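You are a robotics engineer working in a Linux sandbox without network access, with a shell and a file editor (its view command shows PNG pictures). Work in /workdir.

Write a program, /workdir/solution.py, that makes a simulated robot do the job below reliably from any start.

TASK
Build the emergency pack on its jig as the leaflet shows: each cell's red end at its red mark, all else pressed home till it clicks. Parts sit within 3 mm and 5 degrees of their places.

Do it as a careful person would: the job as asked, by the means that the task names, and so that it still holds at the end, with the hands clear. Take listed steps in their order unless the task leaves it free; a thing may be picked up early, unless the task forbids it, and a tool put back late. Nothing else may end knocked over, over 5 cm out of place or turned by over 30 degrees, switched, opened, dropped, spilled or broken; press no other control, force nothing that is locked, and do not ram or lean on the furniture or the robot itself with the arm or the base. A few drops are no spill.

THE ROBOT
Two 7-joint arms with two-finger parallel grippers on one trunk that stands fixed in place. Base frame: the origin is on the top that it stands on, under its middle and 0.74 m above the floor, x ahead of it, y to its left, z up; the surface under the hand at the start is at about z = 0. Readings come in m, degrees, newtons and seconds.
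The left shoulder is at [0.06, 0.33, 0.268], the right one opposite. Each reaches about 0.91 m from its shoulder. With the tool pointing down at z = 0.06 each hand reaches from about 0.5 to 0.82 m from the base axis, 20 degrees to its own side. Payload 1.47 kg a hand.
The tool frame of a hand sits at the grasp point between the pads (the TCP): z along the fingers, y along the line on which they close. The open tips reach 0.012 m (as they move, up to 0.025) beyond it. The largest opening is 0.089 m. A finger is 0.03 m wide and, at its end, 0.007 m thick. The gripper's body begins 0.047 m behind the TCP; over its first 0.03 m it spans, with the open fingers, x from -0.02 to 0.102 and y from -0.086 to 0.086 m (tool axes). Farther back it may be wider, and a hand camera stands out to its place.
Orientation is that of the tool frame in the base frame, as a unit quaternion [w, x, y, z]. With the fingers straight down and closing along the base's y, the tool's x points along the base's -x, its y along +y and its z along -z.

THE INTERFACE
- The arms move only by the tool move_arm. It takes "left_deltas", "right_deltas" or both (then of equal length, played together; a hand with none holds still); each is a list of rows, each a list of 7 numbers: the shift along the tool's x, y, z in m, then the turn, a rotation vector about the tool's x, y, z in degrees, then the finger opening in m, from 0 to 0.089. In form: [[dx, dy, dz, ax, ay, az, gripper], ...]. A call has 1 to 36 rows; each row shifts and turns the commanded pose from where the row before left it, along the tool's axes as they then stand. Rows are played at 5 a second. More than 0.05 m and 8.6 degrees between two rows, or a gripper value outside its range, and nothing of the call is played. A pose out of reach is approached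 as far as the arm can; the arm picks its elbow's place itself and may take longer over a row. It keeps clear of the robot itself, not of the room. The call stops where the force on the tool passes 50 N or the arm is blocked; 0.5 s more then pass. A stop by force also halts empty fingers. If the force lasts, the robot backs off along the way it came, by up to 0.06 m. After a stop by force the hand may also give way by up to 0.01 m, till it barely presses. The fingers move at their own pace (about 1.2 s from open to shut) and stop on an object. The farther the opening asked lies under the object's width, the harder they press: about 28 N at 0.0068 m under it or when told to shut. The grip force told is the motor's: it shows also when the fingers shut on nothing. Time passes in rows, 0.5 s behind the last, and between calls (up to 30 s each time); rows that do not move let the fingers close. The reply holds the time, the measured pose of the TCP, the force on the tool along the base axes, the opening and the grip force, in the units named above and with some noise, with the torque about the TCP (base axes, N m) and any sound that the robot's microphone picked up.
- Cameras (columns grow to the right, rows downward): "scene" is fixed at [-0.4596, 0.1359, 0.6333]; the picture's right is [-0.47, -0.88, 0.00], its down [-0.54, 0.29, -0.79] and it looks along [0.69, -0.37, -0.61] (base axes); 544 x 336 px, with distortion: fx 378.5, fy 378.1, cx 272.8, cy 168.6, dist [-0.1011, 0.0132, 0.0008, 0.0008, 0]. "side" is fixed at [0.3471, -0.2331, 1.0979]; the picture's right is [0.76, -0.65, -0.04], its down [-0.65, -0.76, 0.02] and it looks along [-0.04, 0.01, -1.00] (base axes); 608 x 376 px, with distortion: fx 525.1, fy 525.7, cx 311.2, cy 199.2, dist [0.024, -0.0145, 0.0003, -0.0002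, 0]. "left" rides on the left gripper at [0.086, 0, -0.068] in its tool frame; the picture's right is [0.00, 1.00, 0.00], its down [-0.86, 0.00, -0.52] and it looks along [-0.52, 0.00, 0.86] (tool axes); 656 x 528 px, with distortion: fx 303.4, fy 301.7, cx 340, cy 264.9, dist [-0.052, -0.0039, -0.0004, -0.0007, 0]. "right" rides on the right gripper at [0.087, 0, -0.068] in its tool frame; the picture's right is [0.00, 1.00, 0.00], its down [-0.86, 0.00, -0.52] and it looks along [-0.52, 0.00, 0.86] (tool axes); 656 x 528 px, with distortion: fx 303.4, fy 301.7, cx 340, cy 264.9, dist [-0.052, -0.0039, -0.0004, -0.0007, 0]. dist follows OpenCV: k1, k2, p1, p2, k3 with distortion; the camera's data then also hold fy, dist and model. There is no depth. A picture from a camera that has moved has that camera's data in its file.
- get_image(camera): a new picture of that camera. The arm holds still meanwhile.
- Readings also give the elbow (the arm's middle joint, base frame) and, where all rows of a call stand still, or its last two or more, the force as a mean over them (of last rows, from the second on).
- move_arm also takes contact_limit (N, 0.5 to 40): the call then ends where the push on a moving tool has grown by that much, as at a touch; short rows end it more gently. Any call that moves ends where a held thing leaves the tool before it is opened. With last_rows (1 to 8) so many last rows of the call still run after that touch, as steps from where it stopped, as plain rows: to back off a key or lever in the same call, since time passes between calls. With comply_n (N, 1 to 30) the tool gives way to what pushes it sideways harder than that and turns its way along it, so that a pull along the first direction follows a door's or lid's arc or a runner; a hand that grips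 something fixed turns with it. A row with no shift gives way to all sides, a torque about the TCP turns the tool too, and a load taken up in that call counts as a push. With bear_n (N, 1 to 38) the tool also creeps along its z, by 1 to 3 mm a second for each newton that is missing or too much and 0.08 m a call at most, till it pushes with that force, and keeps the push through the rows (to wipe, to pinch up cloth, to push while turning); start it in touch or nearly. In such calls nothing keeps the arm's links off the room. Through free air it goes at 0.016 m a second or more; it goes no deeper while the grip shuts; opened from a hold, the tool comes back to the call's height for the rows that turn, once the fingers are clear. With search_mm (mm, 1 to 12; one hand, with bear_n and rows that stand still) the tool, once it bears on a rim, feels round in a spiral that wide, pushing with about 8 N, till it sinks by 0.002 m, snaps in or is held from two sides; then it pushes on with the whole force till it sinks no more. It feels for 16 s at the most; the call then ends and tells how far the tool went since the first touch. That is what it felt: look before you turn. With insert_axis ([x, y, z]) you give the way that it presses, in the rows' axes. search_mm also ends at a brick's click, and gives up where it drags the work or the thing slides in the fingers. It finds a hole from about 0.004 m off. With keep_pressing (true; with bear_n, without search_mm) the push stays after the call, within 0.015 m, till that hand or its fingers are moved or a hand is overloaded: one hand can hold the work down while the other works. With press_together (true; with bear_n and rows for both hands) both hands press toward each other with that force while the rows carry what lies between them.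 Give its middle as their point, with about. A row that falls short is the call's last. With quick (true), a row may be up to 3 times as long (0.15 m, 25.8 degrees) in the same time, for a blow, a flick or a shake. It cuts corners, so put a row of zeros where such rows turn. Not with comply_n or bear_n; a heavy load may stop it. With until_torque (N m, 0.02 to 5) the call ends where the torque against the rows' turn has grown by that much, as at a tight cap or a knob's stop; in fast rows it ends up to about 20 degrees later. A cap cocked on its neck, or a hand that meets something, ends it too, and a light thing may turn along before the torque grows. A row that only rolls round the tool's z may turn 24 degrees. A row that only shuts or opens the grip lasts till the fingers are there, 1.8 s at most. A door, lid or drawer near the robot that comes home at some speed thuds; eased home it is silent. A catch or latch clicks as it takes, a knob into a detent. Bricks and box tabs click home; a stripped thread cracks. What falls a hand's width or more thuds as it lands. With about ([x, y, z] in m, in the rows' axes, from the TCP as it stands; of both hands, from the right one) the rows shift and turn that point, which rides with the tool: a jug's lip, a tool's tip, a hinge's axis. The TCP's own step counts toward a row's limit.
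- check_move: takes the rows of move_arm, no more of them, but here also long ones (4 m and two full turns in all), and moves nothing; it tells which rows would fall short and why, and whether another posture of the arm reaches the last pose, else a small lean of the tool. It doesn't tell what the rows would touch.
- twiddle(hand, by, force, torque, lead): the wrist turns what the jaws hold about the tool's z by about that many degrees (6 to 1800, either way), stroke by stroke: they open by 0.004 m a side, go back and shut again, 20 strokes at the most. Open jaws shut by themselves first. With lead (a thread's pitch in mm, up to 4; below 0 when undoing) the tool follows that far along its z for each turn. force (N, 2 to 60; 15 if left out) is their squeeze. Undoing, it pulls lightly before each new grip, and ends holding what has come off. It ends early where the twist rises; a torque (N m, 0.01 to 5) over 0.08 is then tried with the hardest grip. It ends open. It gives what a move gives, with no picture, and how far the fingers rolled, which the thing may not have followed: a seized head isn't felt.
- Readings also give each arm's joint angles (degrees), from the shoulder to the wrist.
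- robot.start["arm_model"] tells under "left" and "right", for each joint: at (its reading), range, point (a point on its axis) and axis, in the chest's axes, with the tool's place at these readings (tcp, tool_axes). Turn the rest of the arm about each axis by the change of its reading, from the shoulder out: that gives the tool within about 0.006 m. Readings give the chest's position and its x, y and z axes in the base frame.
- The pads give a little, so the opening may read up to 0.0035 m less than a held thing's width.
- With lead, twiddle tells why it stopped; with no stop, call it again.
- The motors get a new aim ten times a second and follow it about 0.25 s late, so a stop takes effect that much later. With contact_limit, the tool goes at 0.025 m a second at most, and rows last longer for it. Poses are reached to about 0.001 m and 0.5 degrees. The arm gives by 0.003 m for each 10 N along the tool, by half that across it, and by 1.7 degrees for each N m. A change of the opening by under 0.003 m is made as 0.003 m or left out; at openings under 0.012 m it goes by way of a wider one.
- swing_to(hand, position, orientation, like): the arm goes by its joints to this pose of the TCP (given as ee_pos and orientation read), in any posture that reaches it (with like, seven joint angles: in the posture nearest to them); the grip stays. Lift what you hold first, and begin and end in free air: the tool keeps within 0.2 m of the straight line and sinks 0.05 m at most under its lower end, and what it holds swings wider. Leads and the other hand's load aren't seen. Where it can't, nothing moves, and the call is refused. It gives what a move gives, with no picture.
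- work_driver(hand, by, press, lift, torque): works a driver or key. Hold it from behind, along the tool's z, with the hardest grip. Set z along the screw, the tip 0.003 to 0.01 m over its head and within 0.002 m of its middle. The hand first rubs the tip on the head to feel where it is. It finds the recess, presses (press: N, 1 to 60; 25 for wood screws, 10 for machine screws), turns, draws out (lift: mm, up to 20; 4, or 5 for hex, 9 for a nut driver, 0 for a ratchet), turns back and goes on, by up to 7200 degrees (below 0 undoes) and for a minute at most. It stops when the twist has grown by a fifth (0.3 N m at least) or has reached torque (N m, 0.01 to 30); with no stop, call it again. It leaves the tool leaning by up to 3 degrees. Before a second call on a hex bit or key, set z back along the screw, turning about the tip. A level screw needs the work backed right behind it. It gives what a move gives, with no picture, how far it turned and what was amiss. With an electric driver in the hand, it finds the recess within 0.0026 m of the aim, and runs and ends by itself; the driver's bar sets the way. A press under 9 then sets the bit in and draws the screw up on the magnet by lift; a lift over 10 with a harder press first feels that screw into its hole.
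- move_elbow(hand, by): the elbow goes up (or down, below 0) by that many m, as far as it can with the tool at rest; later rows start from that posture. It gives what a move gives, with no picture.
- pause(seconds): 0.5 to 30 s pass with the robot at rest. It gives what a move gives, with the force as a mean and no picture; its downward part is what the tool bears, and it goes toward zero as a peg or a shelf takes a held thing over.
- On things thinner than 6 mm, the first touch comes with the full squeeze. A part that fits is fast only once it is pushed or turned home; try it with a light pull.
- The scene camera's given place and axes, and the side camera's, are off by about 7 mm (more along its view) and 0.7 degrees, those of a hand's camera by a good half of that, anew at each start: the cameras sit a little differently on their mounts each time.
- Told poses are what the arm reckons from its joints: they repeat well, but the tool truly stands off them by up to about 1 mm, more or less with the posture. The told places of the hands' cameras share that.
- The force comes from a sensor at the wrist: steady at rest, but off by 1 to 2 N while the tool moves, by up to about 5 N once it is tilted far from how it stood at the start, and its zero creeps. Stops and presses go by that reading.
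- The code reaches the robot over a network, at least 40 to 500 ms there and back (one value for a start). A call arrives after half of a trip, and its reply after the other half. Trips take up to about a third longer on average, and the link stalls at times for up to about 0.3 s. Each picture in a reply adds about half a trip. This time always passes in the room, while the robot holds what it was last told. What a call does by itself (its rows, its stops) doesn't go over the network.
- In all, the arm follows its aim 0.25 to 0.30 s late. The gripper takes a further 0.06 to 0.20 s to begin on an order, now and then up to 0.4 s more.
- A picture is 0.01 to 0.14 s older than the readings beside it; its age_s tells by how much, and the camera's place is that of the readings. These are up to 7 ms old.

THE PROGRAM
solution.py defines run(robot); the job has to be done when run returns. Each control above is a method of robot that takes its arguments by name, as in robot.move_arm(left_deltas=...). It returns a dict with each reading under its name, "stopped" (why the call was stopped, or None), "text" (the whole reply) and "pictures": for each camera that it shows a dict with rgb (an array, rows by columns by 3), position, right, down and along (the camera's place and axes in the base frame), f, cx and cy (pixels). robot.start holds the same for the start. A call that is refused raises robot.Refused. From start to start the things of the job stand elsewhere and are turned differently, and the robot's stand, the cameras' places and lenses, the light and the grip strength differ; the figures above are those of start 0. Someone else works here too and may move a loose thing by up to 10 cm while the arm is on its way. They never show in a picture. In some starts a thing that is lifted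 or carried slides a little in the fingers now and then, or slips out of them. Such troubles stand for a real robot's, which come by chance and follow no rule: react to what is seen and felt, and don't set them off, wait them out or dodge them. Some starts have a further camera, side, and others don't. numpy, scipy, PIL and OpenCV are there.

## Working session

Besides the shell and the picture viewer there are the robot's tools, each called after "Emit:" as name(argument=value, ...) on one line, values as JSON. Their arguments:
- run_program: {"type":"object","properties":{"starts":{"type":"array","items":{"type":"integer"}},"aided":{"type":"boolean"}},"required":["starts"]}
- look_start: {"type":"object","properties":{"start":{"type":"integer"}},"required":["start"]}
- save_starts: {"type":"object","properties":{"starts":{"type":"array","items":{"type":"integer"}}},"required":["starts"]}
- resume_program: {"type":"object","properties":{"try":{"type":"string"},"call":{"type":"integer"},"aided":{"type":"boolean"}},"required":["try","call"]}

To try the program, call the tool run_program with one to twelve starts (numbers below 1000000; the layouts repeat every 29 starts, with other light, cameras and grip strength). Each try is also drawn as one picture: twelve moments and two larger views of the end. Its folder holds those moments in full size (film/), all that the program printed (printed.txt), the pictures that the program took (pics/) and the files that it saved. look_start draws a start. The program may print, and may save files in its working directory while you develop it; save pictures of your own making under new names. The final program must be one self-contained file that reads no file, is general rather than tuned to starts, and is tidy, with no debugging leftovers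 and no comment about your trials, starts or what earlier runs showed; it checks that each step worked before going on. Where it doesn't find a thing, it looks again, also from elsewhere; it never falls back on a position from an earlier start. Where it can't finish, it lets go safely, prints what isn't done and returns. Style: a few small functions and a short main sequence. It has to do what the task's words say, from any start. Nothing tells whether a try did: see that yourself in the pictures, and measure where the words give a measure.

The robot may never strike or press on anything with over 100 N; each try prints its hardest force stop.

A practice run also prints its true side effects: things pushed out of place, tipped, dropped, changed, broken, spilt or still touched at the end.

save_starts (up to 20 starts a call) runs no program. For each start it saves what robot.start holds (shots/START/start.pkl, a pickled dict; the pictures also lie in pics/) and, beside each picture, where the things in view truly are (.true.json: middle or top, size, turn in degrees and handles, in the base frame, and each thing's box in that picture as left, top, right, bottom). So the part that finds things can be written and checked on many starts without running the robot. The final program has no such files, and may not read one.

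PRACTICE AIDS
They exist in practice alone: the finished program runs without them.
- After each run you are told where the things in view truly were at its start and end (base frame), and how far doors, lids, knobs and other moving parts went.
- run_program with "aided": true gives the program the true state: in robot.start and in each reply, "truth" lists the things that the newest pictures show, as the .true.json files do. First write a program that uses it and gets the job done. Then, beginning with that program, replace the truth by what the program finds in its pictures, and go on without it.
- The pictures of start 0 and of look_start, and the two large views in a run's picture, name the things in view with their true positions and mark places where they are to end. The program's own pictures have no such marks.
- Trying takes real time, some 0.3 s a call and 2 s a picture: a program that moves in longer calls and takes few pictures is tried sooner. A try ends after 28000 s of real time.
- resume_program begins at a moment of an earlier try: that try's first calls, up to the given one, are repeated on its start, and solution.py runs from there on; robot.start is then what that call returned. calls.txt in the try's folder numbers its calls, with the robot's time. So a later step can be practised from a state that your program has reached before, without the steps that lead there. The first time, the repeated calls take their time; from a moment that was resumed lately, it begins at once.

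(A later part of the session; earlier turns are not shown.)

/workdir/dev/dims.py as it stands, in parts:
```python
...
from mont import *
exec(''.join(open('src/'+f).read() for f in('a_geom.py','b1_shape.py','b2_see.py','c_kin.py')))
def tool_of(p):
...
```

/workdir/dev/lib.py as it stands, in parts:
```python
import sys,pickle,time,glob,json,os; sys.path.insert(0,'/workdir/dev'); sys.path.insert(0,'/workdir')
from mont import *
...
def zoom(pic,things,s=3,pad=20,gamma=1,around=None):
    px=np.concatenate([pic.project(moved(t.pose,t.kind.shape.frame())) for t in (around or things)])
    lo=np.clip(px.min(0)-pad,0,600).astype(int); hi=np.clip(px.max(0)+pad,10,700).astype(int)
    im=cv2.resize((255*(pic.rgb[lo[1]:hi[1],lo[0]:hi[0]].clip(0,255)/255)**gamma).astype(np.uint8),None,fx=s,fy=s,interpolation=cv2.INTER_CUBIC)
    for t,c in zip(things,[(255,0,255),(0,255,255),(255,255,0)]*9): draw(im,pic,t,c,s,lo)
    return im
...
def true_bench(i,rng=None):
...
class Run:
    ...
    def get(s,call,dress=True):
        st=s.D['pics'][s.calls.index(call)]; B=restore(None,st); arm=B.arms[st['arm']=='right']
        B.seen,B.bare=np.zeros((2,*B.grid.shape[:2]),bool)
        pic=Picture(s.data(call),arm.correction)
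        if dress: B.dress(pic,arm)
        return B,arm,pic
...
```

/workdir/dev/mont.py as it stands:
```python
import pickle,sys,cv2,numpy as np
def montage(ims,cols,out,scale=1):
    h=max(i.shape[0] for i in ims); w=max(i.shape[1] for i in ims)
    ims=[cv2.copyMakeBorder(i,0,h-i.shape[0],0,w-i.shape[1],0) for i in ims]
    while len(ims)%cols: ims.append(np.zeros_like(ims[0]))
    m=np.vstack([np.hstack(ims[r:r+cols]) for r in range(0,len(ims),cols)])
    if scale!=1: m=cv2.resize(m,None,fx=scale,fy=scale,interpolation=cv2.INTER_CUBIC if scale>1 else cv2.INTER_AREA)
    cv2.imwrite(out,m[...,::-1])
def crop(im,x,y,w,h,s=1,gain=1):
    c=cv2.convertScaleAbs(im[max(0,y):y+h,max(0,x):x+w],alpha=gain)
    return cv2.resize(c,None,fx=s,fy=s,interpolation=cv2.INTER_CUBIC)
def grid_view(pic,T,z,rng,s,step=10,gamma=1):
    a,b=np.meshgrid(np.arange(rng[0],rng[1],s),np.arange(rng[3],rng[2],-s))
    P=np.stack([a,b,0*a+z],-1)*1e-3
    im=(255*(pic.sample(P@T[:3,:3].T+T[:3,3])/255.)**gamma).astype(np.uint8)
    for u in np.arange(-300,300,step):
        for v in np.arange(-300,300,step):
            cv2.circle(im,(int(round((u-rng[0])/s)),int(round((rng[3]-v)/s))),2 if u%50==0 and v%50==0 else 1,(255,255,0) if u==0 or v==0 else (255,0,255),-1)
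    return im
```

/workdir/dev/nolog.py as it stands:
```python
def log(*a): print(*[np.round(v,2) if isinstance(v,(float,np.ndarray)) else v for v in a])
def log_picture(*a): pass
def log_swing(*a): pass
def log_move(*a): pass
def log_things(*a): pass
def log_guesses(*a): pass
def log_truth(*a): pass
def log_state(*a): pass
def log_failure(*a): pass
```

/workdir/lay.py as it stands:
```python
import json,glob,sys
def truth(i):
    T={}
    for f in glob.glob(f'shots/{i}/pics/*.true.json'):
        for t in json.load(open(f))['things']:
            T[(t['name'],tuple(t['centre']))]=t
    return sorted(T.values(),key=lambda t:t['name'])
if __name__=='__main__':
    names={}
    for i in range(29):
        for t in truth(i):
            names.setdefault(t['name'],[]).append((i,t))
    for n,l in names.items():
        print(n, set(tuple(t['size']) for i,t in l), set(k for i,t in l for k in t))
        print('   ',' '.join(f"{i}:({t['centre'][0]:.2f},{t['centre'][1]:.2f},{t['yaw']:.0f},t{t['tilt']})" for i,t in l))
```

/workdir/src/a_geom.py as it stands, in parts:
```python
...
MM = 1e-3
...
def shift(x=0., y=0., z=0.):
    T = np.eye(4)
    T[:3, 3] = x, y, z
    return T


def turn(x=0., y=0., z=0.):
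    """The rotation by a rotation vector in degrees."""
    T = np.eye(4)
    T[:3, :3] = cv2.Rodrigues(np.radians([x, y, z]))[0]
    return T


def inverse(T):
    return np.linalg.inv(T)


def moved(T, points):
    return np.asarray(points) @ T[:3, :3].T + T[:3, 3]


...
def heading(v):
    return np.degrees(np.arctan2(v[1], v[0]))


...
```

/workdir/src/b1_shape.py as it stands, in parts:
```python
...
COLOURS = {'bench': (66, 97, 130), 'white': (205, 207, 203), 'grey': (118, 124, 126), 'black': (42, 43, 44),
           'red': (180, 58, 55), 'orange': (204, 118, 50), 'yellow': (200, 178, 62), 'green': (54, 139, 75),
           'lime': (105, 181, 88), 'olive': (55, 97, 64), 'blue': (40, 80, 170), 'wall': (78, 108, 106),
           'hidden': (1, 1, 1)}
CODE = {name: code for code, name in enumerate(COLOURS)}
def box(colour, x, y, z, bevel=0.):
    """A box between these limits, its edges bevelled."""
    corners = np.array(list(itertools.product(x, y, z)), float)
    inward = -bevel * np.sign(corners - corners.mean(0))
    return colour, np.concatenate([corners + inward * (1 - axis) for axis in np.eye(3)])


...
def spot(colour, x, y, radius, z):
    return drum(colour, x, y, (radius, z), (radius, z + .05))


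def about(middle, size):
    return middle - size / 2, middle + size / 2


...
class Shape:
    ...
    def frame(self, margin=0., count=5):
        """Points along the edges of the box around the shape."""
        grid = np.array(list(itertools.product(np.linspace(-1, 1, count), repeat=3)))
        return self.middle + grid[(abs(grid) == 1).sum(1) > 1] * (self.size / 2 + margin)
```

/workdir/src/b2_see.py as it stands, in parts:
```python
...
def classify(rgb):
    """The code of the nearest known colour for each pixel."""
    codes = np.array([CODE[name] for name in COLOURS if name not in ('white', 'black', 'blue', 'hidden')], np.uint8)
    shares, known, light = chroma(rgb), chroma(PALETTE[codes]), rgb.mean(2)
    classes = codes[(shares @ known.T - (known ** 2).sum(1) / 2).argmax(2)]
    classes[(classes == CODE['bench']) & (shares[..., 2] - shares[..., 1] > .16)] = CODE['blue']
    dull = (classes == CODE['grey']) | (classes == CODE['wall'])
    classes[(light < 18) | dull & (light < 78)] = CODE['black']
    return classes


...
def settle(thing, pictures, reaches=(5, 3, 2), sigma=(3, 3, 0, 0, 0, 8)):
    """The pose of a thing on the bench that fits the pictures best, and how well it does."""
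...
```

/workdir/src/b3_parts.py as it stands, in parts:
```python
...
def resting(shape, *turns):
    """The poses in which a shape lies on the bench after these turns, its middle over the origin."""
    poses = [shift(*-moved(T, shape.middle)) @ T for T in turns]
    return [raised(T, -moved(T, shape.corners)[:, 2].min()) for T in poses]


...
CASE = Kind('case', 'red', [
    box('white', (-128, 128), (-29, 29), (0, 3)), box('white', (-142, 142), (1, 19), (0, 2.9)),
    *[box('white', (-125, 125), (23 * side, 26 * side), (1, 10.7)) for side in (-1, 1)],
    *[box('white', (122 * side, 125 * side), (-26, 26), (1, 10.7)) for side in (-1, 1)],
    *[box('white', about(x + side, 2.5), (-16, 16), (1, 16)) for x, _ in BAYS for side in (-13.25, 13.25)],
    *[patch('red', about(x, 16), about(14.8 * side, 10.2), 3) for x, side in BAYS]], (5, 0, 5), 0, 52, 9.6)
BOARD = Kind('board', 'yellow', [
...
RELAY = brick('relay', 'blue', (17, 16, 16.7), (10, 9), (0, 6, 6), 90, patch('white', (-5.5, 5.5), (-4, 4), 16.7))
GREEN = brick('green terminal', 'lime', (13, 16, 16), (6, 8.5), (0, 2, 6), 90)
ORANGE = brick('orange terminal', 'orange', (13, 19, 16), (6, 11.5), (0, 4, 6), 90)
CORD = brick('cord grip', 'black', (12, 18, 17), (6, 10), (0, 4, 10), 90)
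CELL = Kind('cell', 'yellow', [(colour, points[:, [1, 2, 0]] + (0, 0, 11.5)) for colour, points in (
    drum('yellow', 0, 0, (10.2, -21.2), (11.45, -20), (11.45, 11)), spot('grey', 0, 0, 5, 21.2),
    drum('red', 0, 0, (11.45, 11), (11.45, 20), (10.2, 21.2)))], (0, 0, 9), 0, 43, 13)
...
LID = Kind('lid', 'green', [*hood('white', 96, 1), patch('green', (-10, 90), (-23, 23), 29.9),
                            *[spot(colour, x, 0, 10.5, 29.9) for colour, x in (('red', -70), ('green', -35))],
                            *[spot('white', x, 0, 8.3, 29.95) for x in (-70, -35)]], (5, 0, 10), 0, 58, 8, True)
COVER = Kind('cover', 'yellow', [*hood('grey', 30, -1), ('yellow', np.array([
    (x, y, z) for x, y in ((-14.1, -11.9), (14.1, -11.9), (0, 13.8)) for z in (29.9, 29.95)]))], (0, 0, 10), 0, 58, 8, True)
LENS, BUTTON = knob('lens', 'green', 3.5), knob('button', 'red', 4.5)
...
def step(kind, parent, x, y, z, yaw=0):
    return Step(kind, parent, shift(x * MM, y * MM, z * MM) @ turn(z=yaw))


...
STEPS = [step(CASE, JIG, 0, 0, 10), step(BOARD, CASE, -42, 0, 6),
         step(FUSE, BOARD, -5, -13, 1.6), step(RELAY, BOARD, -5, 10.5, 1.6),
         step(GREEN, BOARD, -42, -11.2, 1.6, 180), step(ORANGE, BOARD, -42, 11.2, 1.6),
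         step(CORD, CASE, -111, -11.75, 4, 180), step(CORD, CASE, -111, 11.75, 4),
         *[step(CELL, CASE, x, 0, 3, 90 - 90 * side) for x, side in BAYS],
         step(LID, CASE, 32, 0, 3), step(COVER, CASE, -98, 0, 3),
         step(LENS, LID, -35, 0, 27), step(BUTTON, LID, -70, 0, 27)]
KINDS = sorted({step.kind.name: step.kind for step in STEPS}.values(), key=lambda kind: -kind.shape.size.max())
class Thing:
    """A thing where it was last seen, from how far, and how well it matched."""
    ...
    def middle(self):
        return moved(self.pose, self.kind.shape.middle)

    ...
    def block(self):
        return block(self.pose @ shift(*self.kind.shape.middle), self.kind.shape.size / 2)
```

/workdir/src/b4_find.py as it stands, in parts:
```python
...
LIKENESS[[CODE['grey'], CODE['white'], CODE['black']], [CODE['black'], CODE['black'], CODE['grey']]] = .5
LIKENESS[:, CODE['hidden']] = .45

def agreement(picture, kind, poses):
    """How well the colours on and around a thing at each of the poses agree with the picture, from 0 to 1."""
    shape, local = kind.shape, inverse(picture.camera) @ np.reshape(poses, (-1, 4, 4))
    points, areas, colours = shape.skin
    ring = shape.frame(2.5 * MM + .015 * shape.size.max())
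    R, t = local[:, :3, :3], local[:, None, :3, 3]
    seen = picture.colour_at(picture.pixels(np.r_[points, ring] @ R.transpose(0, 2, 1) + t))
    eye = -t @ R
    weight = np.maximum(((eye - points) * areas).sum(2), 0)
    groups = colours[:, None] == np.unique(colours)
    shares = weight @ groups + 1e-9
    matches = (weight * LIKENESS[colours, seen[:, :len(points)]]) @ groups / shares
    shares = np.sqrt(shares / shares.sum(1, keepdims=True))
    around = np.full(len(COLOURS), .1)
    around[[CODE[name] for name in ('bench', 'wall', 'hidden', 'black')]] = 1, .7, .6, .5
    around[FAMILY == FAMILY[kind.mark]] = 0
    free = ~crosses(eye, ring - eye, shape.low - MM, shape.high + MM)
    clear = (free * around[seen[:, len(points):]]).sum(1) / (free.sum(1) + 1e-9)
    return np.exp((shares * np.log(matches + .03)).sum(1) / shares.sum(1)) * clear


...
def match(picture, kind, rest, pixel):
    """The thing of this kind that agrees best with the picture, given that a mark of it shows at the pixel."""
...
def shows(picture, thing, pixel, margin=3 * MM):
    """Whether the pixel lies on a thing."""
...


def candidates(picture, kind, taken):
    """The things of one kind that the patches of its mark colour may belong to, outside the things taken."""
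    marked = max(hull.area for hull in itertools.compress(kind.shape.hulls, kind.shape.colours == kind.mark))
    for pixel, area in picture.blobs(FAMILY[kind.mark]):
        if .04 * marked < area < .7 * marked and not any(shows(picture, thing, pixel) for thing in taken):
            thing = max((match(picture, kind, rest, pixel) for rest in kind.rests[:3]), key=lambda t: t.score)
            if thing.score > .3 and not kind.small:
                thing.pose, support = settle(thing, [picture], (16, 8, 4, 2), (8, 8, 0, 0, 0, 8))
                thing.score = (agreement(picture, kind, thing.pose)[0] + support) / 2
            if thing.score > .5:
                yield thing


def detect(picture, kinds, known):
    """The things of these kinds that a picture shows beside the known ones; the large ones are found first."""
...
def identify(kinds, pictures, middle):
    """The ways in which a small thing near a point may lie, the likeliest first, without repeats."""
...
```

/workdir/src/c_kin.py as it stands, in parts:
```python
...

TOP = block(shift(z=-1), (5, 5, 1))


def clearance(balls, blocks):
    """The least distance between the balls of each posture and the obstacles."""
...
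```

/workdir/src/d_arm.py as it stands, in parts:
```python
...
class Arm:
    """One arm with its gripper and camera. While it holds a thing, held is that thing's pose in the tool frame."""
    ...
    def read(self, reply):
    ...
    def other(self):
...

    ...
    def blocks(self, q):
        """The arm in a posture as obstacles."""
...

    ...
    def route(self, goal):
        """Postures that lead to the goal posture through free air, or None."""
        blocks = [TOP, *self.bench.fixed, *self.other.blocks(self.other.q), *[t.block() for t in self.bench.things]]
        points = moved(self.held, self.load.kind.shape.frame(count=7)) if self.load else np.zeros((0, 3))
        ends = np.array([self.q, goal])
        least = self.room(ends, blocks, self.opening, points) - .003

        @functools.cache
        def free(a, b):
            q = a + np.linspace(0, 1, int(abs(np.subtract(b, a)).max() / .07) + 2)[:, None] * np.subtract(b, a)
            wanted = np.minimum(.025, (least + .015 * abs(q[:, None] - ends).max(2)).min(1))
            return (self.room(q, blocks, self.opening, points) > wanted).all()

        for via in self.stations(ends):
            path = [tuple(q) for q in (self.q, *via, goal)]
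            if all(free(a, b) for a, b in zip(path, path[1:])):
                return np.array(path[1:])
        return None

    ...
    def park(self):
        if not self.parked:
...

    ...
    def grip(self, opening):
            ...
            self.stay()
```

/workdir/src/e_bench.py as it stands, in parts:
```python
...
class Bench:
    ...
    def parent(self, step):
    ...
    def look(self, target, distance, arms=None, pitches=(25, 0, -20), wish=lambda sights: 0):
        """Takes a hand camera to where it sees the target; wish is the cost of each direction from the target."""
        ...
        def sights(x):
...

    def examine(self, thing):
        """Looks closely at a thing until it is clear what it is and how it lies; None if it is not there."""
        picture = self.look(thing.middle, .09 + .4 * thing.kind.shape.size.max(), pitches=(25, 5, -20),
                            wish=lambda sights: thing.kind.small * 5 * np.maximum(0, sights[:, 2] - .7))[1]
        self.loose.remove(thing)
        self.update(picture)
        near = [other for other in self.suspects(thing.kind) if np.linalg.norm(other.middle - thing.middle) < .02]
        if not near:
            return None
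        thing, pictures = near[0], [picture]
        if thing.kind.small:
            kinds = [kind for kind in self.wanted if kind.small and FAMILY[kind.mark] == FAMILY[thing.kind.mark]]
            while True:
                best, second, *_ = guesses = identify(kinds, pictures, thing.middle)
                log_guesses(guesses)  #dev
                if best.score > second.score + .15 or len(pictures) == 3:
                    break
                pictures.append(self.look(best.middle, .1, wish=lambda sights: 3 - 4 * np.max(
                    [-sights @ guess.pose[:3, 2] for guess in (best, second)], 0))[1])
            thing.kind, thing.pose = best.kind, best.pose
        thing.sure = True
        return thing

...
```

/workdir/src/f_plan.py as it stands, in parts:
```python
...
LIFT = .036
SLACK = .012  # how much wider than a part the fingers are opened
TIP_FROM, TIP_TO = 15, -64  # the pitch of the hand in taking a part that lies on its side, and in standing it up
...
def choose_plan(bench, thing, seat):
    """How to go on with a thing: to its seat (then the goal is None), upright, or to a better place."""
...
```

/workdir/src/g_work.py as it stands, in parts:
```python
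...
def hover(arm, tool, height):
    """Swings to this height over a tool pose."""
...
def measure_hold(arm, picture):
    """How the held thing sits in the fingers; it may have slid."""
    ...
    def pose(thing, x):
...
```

View /workdir/view/a.png

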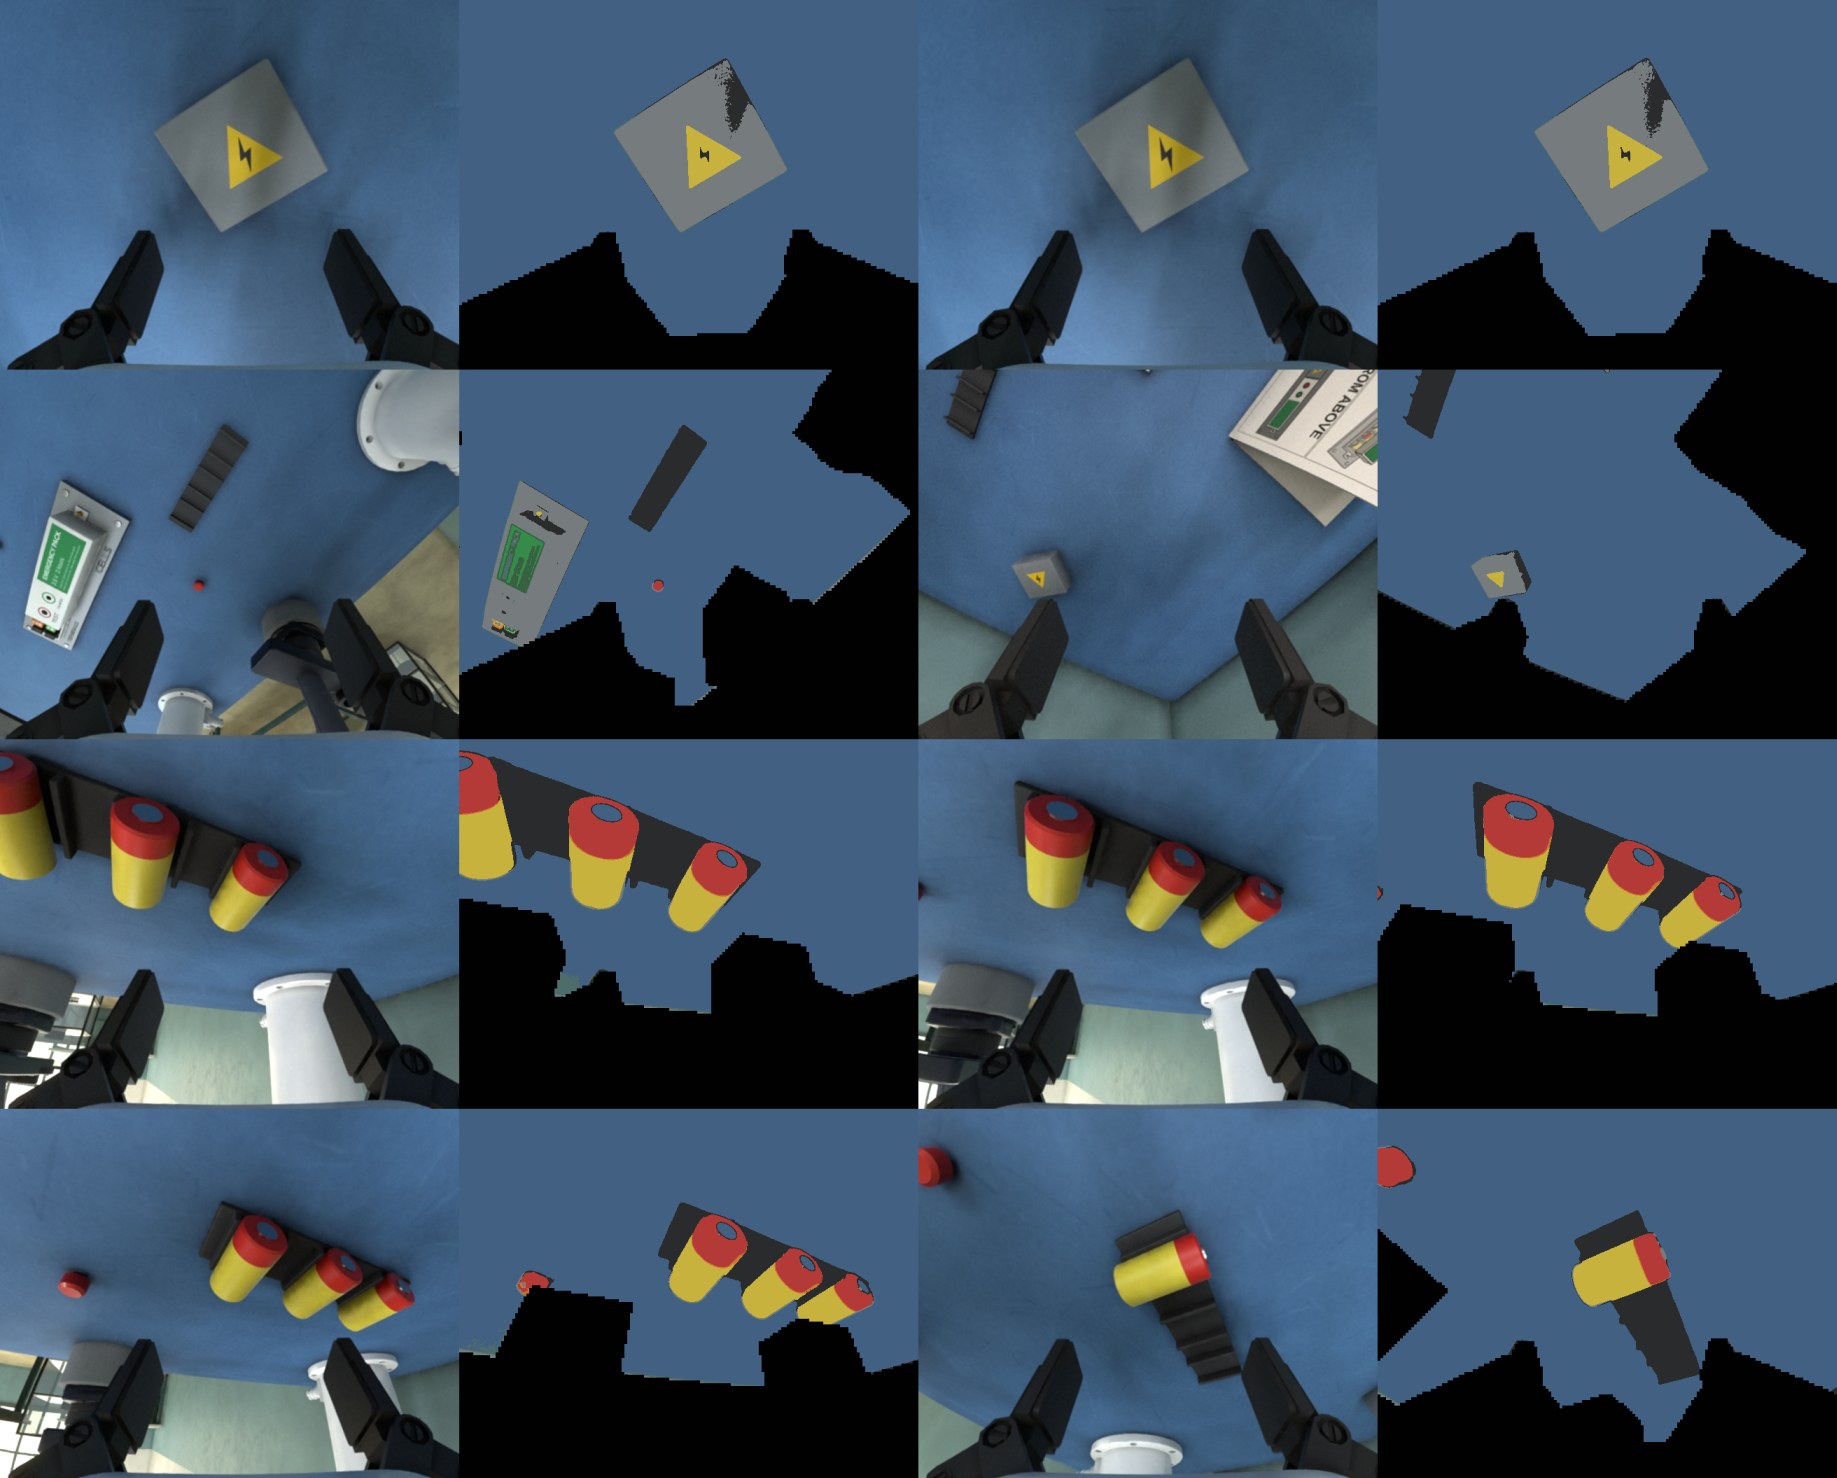

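```bash
cd /workdir; ./r <<'E'
from lib import *
R=Run(19); R2=Run(18); R3=Run(15)
ims=[]
for r,c in [(R3,159),(R3,190),(R2,268),(R2,318),(R2,366),(R2,438),(R2,471),(R,663),(R,690)]:
    B,a,p=r.get(c); t=a.load; a.held=measure_hold(a,p); t.pose=p.camera@inverse(a.mount@a.correction)@a.held
    ims.append(cv2.resize(zoom(p,[t],5,22,.6),(420,420)))
for r,c,k in [(R2,261,GREEN),(R2,312,ORANGE),(R2,358,CORD),(R2,432,CORD),(R2,464,CELL),(R,624,COVER)]:
    B,a,p=r.get(c); t=min([t for t in B.loose if t.kind is k],key=lambda t:np.linalg.norm(t.middle-a.pose[:3,3])); t.pose,s=settle(t,[p],(10,5,3,2)); print(s)
    ims.append(cv2.resize(zoom(p,[t],5,12,.6),(420,420)))
montage(ims,5,'view/a.png',.9)
E
```

```text
hold [-0.09 -0.42  0.    0.    0.19 -0.09] 0.89
hold [-0.24 -0.42  0.14  0.    0.39 -0.09] 0.89
hold [ 1.09 -0.75  0.02  0.01  2.04 -0.1 ] 0.56
hold [ 1.66 -0.6  -0.78 -0.01  4.12  0.  ] 0.56
hold [ 0.31 -0.26  0.02 -0.01 -0.01 -0.06] 0.8
hold [ 0.18 -0.25  0.16 -0.01 -0.11 -0.06] 0.8
hold [ 0.43  0.19 -0.02 -0.02 -0.1   0.03] 0.64
hold [ 2.02 -0.58 -1.16 -0.01 -1.35 -0.01] 0.76
hold [ 0.01 -0.09  0.06  0.   -0.2  -0.01] 0.95
hold [ 5.93 -0.84 -5.66  0.06  3.87 -0.18] 0.69
hold [-0.03 -0.01 -0.   -0.   -0.01  0.01] 0.7
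hold [-1.48 -0.65  1.37  0.04 -0.68 -0.03] 0.85
hold [ 0.31  0.55  0.19 -0.07  0.14  0.14] 0.75
hold [ 0.1   0.53  0.4  -0.07  0.69  0.12] 0.75
hold [-0.77  0.27 -0.   -0.01 -0.01 -0.  ] 0.67
hold [-1.77  0.32  1.13 -0.01  0.12 -0.  ] 0.8
hold [-0.96  0.15  0.06  0.    0.28 -0.  ] 0.88
hold [-2.54 -0.08  1.48 -0.    1.79 -0.  ] 0.97
0.9209225808151511
0.9966305994125334
0.5639103562726379
0.5959273190284426
0.7147071599827282
0.5716844580874813
```

View /workdir/view/a.png

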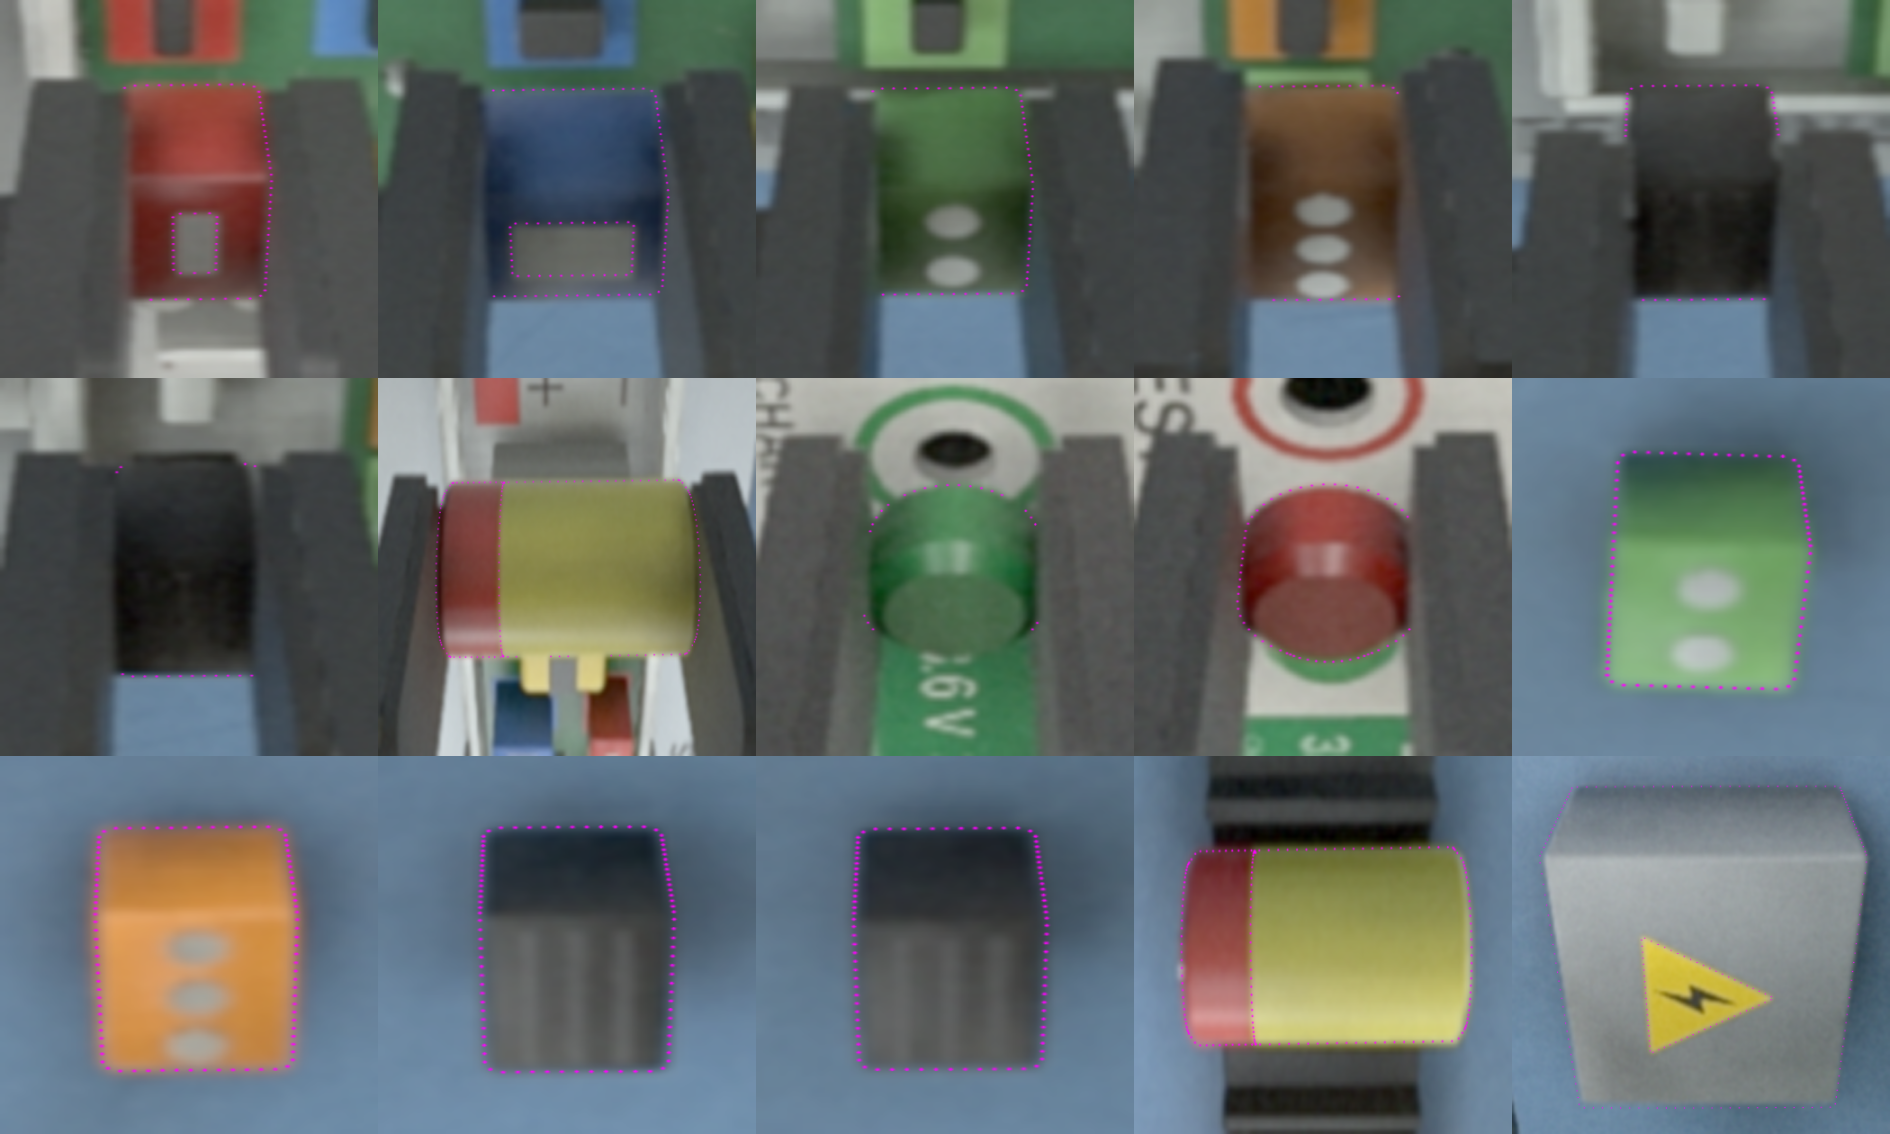

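```bash
cd /workdir; python3 - <<'E'
def sub(p,*pairs):
    s=open(p).read()
    for a,b in pairs:
        assert a in s,(p,a)
        s=s.replace(a,b)
    open(p,'w').write(s)
open('dev/ed.py','w').write('''def sub(p,*pairs):
    p=p if p.startswith(('/','dev/')) else '/workdir/src/'+p
    s=open(p).read()
    for a,b in pairs:
        assert a in s,(p,a)
        s=s.replace(a,b)
    open(p,'w').write(s)
''')
sub('src/b1_shape.py',("""           'hidden': (1, 1, 1)}""","""           'metal': (125, 135, 145), 'hidden': (1, 1, 1)}"""))
sub('src/b2_see.py',("""    codes = np.array([CODE[name] for name in COLOURS if name not in ('white', 'black', 'blue', 'hidden')], np.uint8)
""","""    codes = np.uint8([CODE[name] for name in COLOURS if name not in ('white', 'black', 'blue', 'metal', 'hidden')])
"""))
sub('src/b3_parts.py',
 ("box('white', (-128, 128), (-29, 29), (0, 3)), box('white', (-142, 142), (1, 19), (0, 2.9))","box('white', (-128, 128), (-29, 29), (0, 3.7)), box('white', (-142, 142), (1, 19), (0, 3.6))"),
 ("about(14.8 * side, 10.2), 3)","about(14.8 * side, 10.2), 3.7)"),
 ("(0, 2, 6), 90)\nORANGE","(0, 2, 6), 90,\n              *[spot('metal', 0, y, 2.2, 16) for y in (-4, 4)])\nORANGE"),
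 ("(0, 4, 6), 90)\nCORD","(0, 4, 6), 90,\n               *[spot('metal', 0, y, 2.2, 16) for y in (-6, 0, 6)])\nCORD"),
 ("spot('grey', 0, 0, 5, 21.2)","spot('metal', 0, 0, 5, 21.2)"),
 ("step(CELL, CASE, x, 0, 3, 90","step(CELL, CASE, x, 0, 3.7, 90"),
 ("step(LID, CASE, 32, 0, 3), step(COVER, CASE, -98, 0, 3)","step(LID, CASE, 32, 0, 3.7), step(COVER, CASE, -98, 0, 3.7)"),
 ("-35, 0, 27), step(BUTTON, LID, -70, 0, 27)","-35, 0, 26.5), step(BUTTON, LID, -70, 0, 26.5)"))
sub('src/b4_find.py',
 ("LIKENESS[:, CODE['hidden']] = .45","LIKENESS[CODE['metal'], [CODE[name] for name in ('grey', 'bench', 'wall', 'black')]] = 1\nLIKENESS[:, CODE['hidden']] = .45"),
 ("= 1, .7, .6, .5\n","= 1, .7, .6, .5 + .5 * (kind is CELL)\n"),
 ("""        if .04 * marked < area < .7 * marked and not any(shows(picture, thing, pixel) for thing in taken):
            thing = max((match(picture, kind, rest, pixel) for rest in kind.rests[:3]), key=lambda t: t.score)
            if thing.score > .3 and not kind.small:
                thing.pose, support = settle(thing, [picture], (16, 8, 4, 2), (8, 8, 0, 0, 0, 8))
                thing.score = (agreement(picture, kind, thing.pose)[0] + support) / 2
            if thing.score > .5:
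""","""        if .04 * marked < area < marked and not any(shows(picture, thing, pixel) for thing in taken):
            things = [match(picture, kind, rest, pixel) for rest in kind.rests[:3]]
            for thing in things:
                if thing.score > .3 and not kind.small:
                    thing.pose, support = settle(thing, [picture], (16, 8, 4, 2), (8, 8, 0, 0, 0, 8))
                    thing.score = (agreement(picture, kind, thing.pose)[0] + support) / 2
            thing = max(things, key=lambda thing: thing.score + .04 * (thing is things[0]))
            if thing.score > .5:
"""))
E
./r <<'E'
from lib import *
R=Run(19); R2=Run(18); R3=Run(15)
for r,c in [(R,605),(R,609),(R,618),(R,620),(R2,452),(R2,454),(R2,456),(R2,459),(R2,485),(R2,509)]:
    B,a,p=r.get(c); t0=time.time()
    print(c,[(t.kind.name,(t.middle*1e3).round(1).tolist(),round(t.score,2)) for t in detect(p,B.wanted,[B.jig,*B.seated])],round(time.time()-t0,1))
def show(gs): print(' '.join(f"{t.kind.name[:4]}:{t.score:.2f}/{t.pose[2,2]:.0f}/{heading(t.pose[:,2]):.0f}" for t in gs[:4]))
for r,c,m,ks in [(R3,211,(322,422),[GREEN,LENS]),(R3,227,(402,343),[GREEN,LENS]),(R2,251,(411,333),[GREEN,LENS]),(R2,253,(411,333),[GREEN,LENS]),(R2,257,(411,333),[GREEN,LENS]),(R2,283,(440,544),[ORANGE]),(R2,285,(440,544),[ORANGE]),(R2,308,(549,537),[ORANGE])]:
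    B,a,p=r.get(c); print(c,end=' '); show(identify(ks,[p],np.r_[m,7]*MM))
# gaps
import itertools
for i in range(29):
    B=true_bench(i); rack=block(B.jig.pose@shift(.255,-.11,.005),(.073,.02,.005))
    g=[(clearance(np.c_[moved(t.pose,t.kind.shape.frame(count=9)),np.zeros(len(t.kind.shape.frame(count=9)))][None],[rack])[0],t.kind.name) for t in B.loose if t.kind is not CELL]
    g2=[(clearance(np.c_[moved(t.pose,t.kind.shape.frame(count=9)),np.zeros(len(t.kind.shape.frame(count=9)))][None],[o.block()])[0],t.kind.name,o.kind.name) for t in B.loose if t.kind is not CELL for o in B.things if o is not t]
    print(i,round(min(g)[0]*1e3),min(g)[1][:5],round(min(g2)[0]*1e3),end=' | ')
E
```

```text
605 [('cover', [382.7, -341.0, 15.0], np.float64(0.78))] 0.0
609 [('cover', [382.4, -340.8, 15.0], np.float64(0.8))] 0.0
618 [('cover', [382.1, -337.4, 15.0], np.float64(0.65))] 0.0
620 [('cover', [383.0, -341.5, 15.0], np.float64(0.83))] 0.0
452 [('cell', [231.4, -137.3, 14.9], np.float64(0.86)), ('cell', [227.1, -185.0, 14.9], np.float64(0.84)), ('cell', [235.7, -89.6, 14.9], np.float64(0.64))] 0.2
454 [('cell', [235.5, -89.4, 14.9], np.float64(0.85)), ('cell', [231.1, -137.3, 14.9], np.float64(0.83)), ('cell', [226.7, -185.2, 14.9], np.float64(0.81))] 0.2
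456 [('cell', [235.8, -89.6, 14.9], np.float64(0.81)), ('cell', [231.3, -137.5, 14.9], np.float64(0.75)), ('cell', [226.9, -185.1, 14.9], np.float64(0.62)), ('button', [174.6, 3.5, 7.9], np.float64(0.67))] 0.2
459 [('cell', [231.3, -137.2, 14.9], np.float64(0.85)), ('cell', [227.0, -185.1, 14.9], np.float64(0.8))] 0.2
485 [('cell', [231.6, -137.4, 14.9], np.float64(0.83)), ('cell', [236.2, -89.3, 14.9], np.float64(0.82)), ('button', [172.3, 2.2, 7.9], np.float64(0.58))] 0.1
509 [('cell', [235.6, -89.8, 14.9], np.float64(0.91)), ('button', [173.3, 3.6, 7.9], np.float64(0.75))] 0.1
211 gree:1.95/0/-143 gree:1.47/0/127 gree:1.32/0/-140 gree:1.13/0/-53
227 gree:2.15/0/106 gree:1.83/0/16 gree:1.82/0/-164 gree:1.48/0/15
251 gree:1.68/0/139 gree:1.66/0/-41 gree:1.54/1/0 gree:1.51/0/143
253 gree:1.68/1/0 gree:1.49/0/138 gree:1.23/-1/-42 lens:1.19/0/46
257 gree:1.73/1/0 gree:1.67/0/-42 gree:1.34/-1/138 lens:1.25/0/-132
283 oran:1.80/0/-109 oran:1.38/0/157 oran:1.36/0/71 oran:0.97/0/175
285 oran:2.04/0/-110 oran:1.30/0/171 oran:1.07/0/179 oran:1.04/-1/-20
308 oran:1.72/1/0 oran:1.33/-1/111 oran:1.07/0/21 oran:1.01/1/0
0 29 lid 10 | 1 19 case 17 | 2 34 lid 16 | 3 63 case 10 | 4 48 cover 26 | 5 55 case 16 | 6 63 butto 25 | 7 39 lid 21 | 8 43 case 13 | 9 21 case 31 | 10 49 lens 27 | 11 39 case 17 | 12 51 case 19 | 13 21 butto 10 | 14 24 cover 18 | 15 70 butto 19 | 16 41 cover 25 | 17 24 cover 23 | 18 41 cover 20 | 19 22 cover 21 | 20 84 butto 21 | 21 54 cover 18 | 22 41 case 14 | 23 33 cover 21 | 24 18 case 22 | 25 43 cover 21 | 26 22 lid 13 | 27 48 lid 18 | 28 38 lens 19 | 
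```

```bash
cd /workdir; cat > dev/plantest.py <<'E'
import sys
from lib import *
Arm.picture=lambda self:None
def test(i,seed=0,verbose=False):
    B=true_bench(i,np.random.default_rng(seed) if seed else None); out=[]; t0=time.process_time()
    for st in STEPS:
        B.failures=0; seat=B.parent(st).pose@st.seat; s=st.kind.name[:4]+':'
        thing=next((t for t in B.loose if t.kind is st.kind),None)
        if thing is None:
            B.seated.append(Thing(st.kind,seat)); continue
        for n in range(12):
            stage='look'
            try:
                for a in B.arms:
                    if a.load: a.load=None
                B.close_look(thing)
                stage='plan'; plan=choose_plan(B,thing,seat); arm=plan.arm
                stage='take'; arm.other.park(); arm.grip(plan.width+SLACK); thing.pose=plan.pose; hover(arm,thing.pose@plan.grasp,LIFT)
                arm.opening=0.; arm.load,arm.held,arm.holding=thing,inverse(plan.grasp),0; B.loose.remove(thing)
                try:
                    if plan.goal is None:
                        stage='seat'; top=max(moved(t.pose,t.kind.shape.corners)[:,2].max() for t in (B.jig,*B.seated))
                        hover(arm,seat@plan.grasp,top+.012-seat[2,3]); arm.load=None; thing.pose=seat; B.seated.append(thing); s+=f'S{arm.name[0]}{plan.cost:.0f}'; break
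                    stage='put'; hover(arm,plan.goal@plan.grasp,LIFT)
                except Trouble:
                    B.loose.append(thing); raise
                arm.load=None; B.loose.append(thing); g=plan.goal
                tip=abs(g[2,:3]).max()<.99 and thing.kind.small
                if tip:
                    T=g@plan.grasp@turn(y=90+(TIP_TO-TIP_FROM))@inverse(plan.grasp); T=resting(thing.kind.shape,T)[0]
                    thing.pose=shift(*moved(g,thing.kind.shape.middle)[:2])@T
                else: thing.pose=g
                s+=('T' if tip else 'M')+arm.name[0]
            except Trouble as e:
                B.failures+=1; s+=f'[{stage}]'
                if verbose: print(st.kind.name,stage,e,thing.middle.round(3))
        else:
            s+='FAIL'; B.loose.remove(thing); thing.pose=seat; B.seated.append(thing)
        out.append(s)
    print(i,' '.join(o for o in out if verbose or '[' in o or 'M' in o or o[-1] not in '012'),'swings',B.robot.n,'cpu',round(time.process_time()-t0),flush=True)
if __name__=='__main__':
    for i in sys.argv[2:]: test(int(i),int(sys.argv[1]))
E
python3 - <<'E'
import sys; sys.path.insert(0,'/workdir/dev')
from ed import sub
sub('e_bench.py',("""    def examine(self, thing):
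        \"\"\"Looks closely at a thing until it is clear what it is and how it lies; None if it is not there.\"\"\"
        picture = self.look(thing.middle, .09 + .4 * thing.kind.shape.size.max(), pitches=(25, 5, -20),
                            wish=lambda sights: thing.kind.small * 5 * np.maximum(0, sights[:, 2] - .7))[1]
""","""    def close_look(self, thing):
        \"\"\"A picture of a thing from near by; of a small one aslant, so that its sides show.\"\"\"
        return self.look(thing.middle, .09 + .4 * thing.kind.shape.size.max(), pitches=(25, 5, -20),
                         wish=lambda sights: thing.kind.small * 5 * np.maximum(0, sights[:, 2] - .7))[1]

    def examine(self, thing):
        \"\"\"Looks closely at a thing until it is clear what it is and how it lies; None if it is not there.\"\"\"
        picture = self.close_look(thing)
"""))
sub('d_arm.py',("blocks = [TOP, *self.bench.fixed, *self.other.blocks(self.other.q)","blocks = [CLUTTER, *self.bench.fixed, *self.other.blocks(self.other.q)"))
sub('c_kin.py',("TOP = block(shift(z=-1), (5, 5, 1))","TOP = block(shift(z=-1), (5, 5, 1))\nCLUTTER = block(shift(z=-.975), (5, 5, 1))  # the layer in which a part may lie unseen"))
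E
cat r; cd dev; (OMP_NUM_THREADS=1 timeout 560 python3 plantest.py 0 $(seq 0 2 28) > /tmp/p0.txt 2>&1 & OMP_NUM_THREADS=1 timeout 560 python3 plantest.py 0 $(seq 1 2 28) > /tmp/p1.txt 2>&1; wait); sort -n /tmp/p0.txt /tmp/p1.txt | cut -c1-330
```

```text
#!/bin/bash
cd /workdir; cat > /tmp/t_$$.py; OMP_NUM_THREADS=1 PYTHONPATH=$PYTHONPATH:/workdir/dev python3 /tmp/t_$$.py "$@"
                                    ~~~~~~~~^^^
                                    ~~~~~~~~^^^
                           ~~~~^^^^^^^^^^^^^^^^^^^^^^^^^
                           ~~~~^^^^^^^^^^^^^^^^^^^^^^^^^
                  ~~~~~~~~~~~~~~~~~~~~~~~~~~~~~~~~~~~~~~~^^^^
                  ~~~~~~~~~~~~~~~~~~~~~~~~~~~~~~~~~~~~~~~^^^^
    B=sim_bench(i); B.jig=Thing(JIG,true_jig(i)); B.leaflet=Thing(LEAFLET,true_leaflet(i)@LEAN); B.make_room()
    B=sim_bench(i); B.jig=Thing(JIG,true_jig(i)); B.leaflet=Thing(LEAFLET,true_leaflet(i)@LEAN); B.make_room()
    B=true_bench(i,np.random.default_rng(seed) if seed else None); out=[]; t0=time.process_time()
    B=true_bench(i,np.random.default_rng(seed) if seed else None); out=[]; t0=time.process_time()
    for i in sys.argv[2:]: test(int(i),int(sys.argv[1]))
    for i in sys.argv[2:]: test(int(i),int(sys.argv[1]))
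    return shift(*np.mean([t['centre'] for t in cells],0)[:2])@turn(z=cells[0]['yaw'])@shift(-.255,.11)
    return shift(*np.mean([t['centre'] for t in cells],0)[:2])@turn(z=cells[0]['yaw'])@shift(-.255,.11)
  File "/workdir/dev/lib.py", line 22, in true_jig
  File "/workdir/dev/lib.py", line 22, in true_jig
  File "/workdir/dev/lib.py", line 43, in true_bench
  File "/workdir/dev/lib.py", line 43, in true_bench
  File "/workdir/dev/plantest.py", line 42, in <module>
  File "/workdir/dev/plantest.py", line 42, in <module>
  File "/workdir/dev/plantest.py", line 5, in test
  File "/workdir/dev/plantest.py", line 5, in test
  ret = ret.dtype.type(ret / rcount)
  ret = ret.dtype.type(ret / rcount)
  return _methods._mean(a, axis=axis, dtype=dtype,
  return _methods._mean(a, axis=axis, dtype=dtype,
numpy/_core/_methods.py:144: RuntimeWarning: invalid value encountered in scalar divide
numpy/_core/_methods.py:144: RuntimeWarning: invalid value encountered in scalar divide
numpy/_core/fromnumeric.py:3860: RuntimeWarning: Mean of empty slice.
numpy/_core/fromnumeric.py:3860: RuntimeWarning: Mean of empty slice.
IndexError: invalid index to scalar variable.
IndexError: invalid index to scalar variable.
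Traceback (most recent call last):
Traceback (most recent call last):
```

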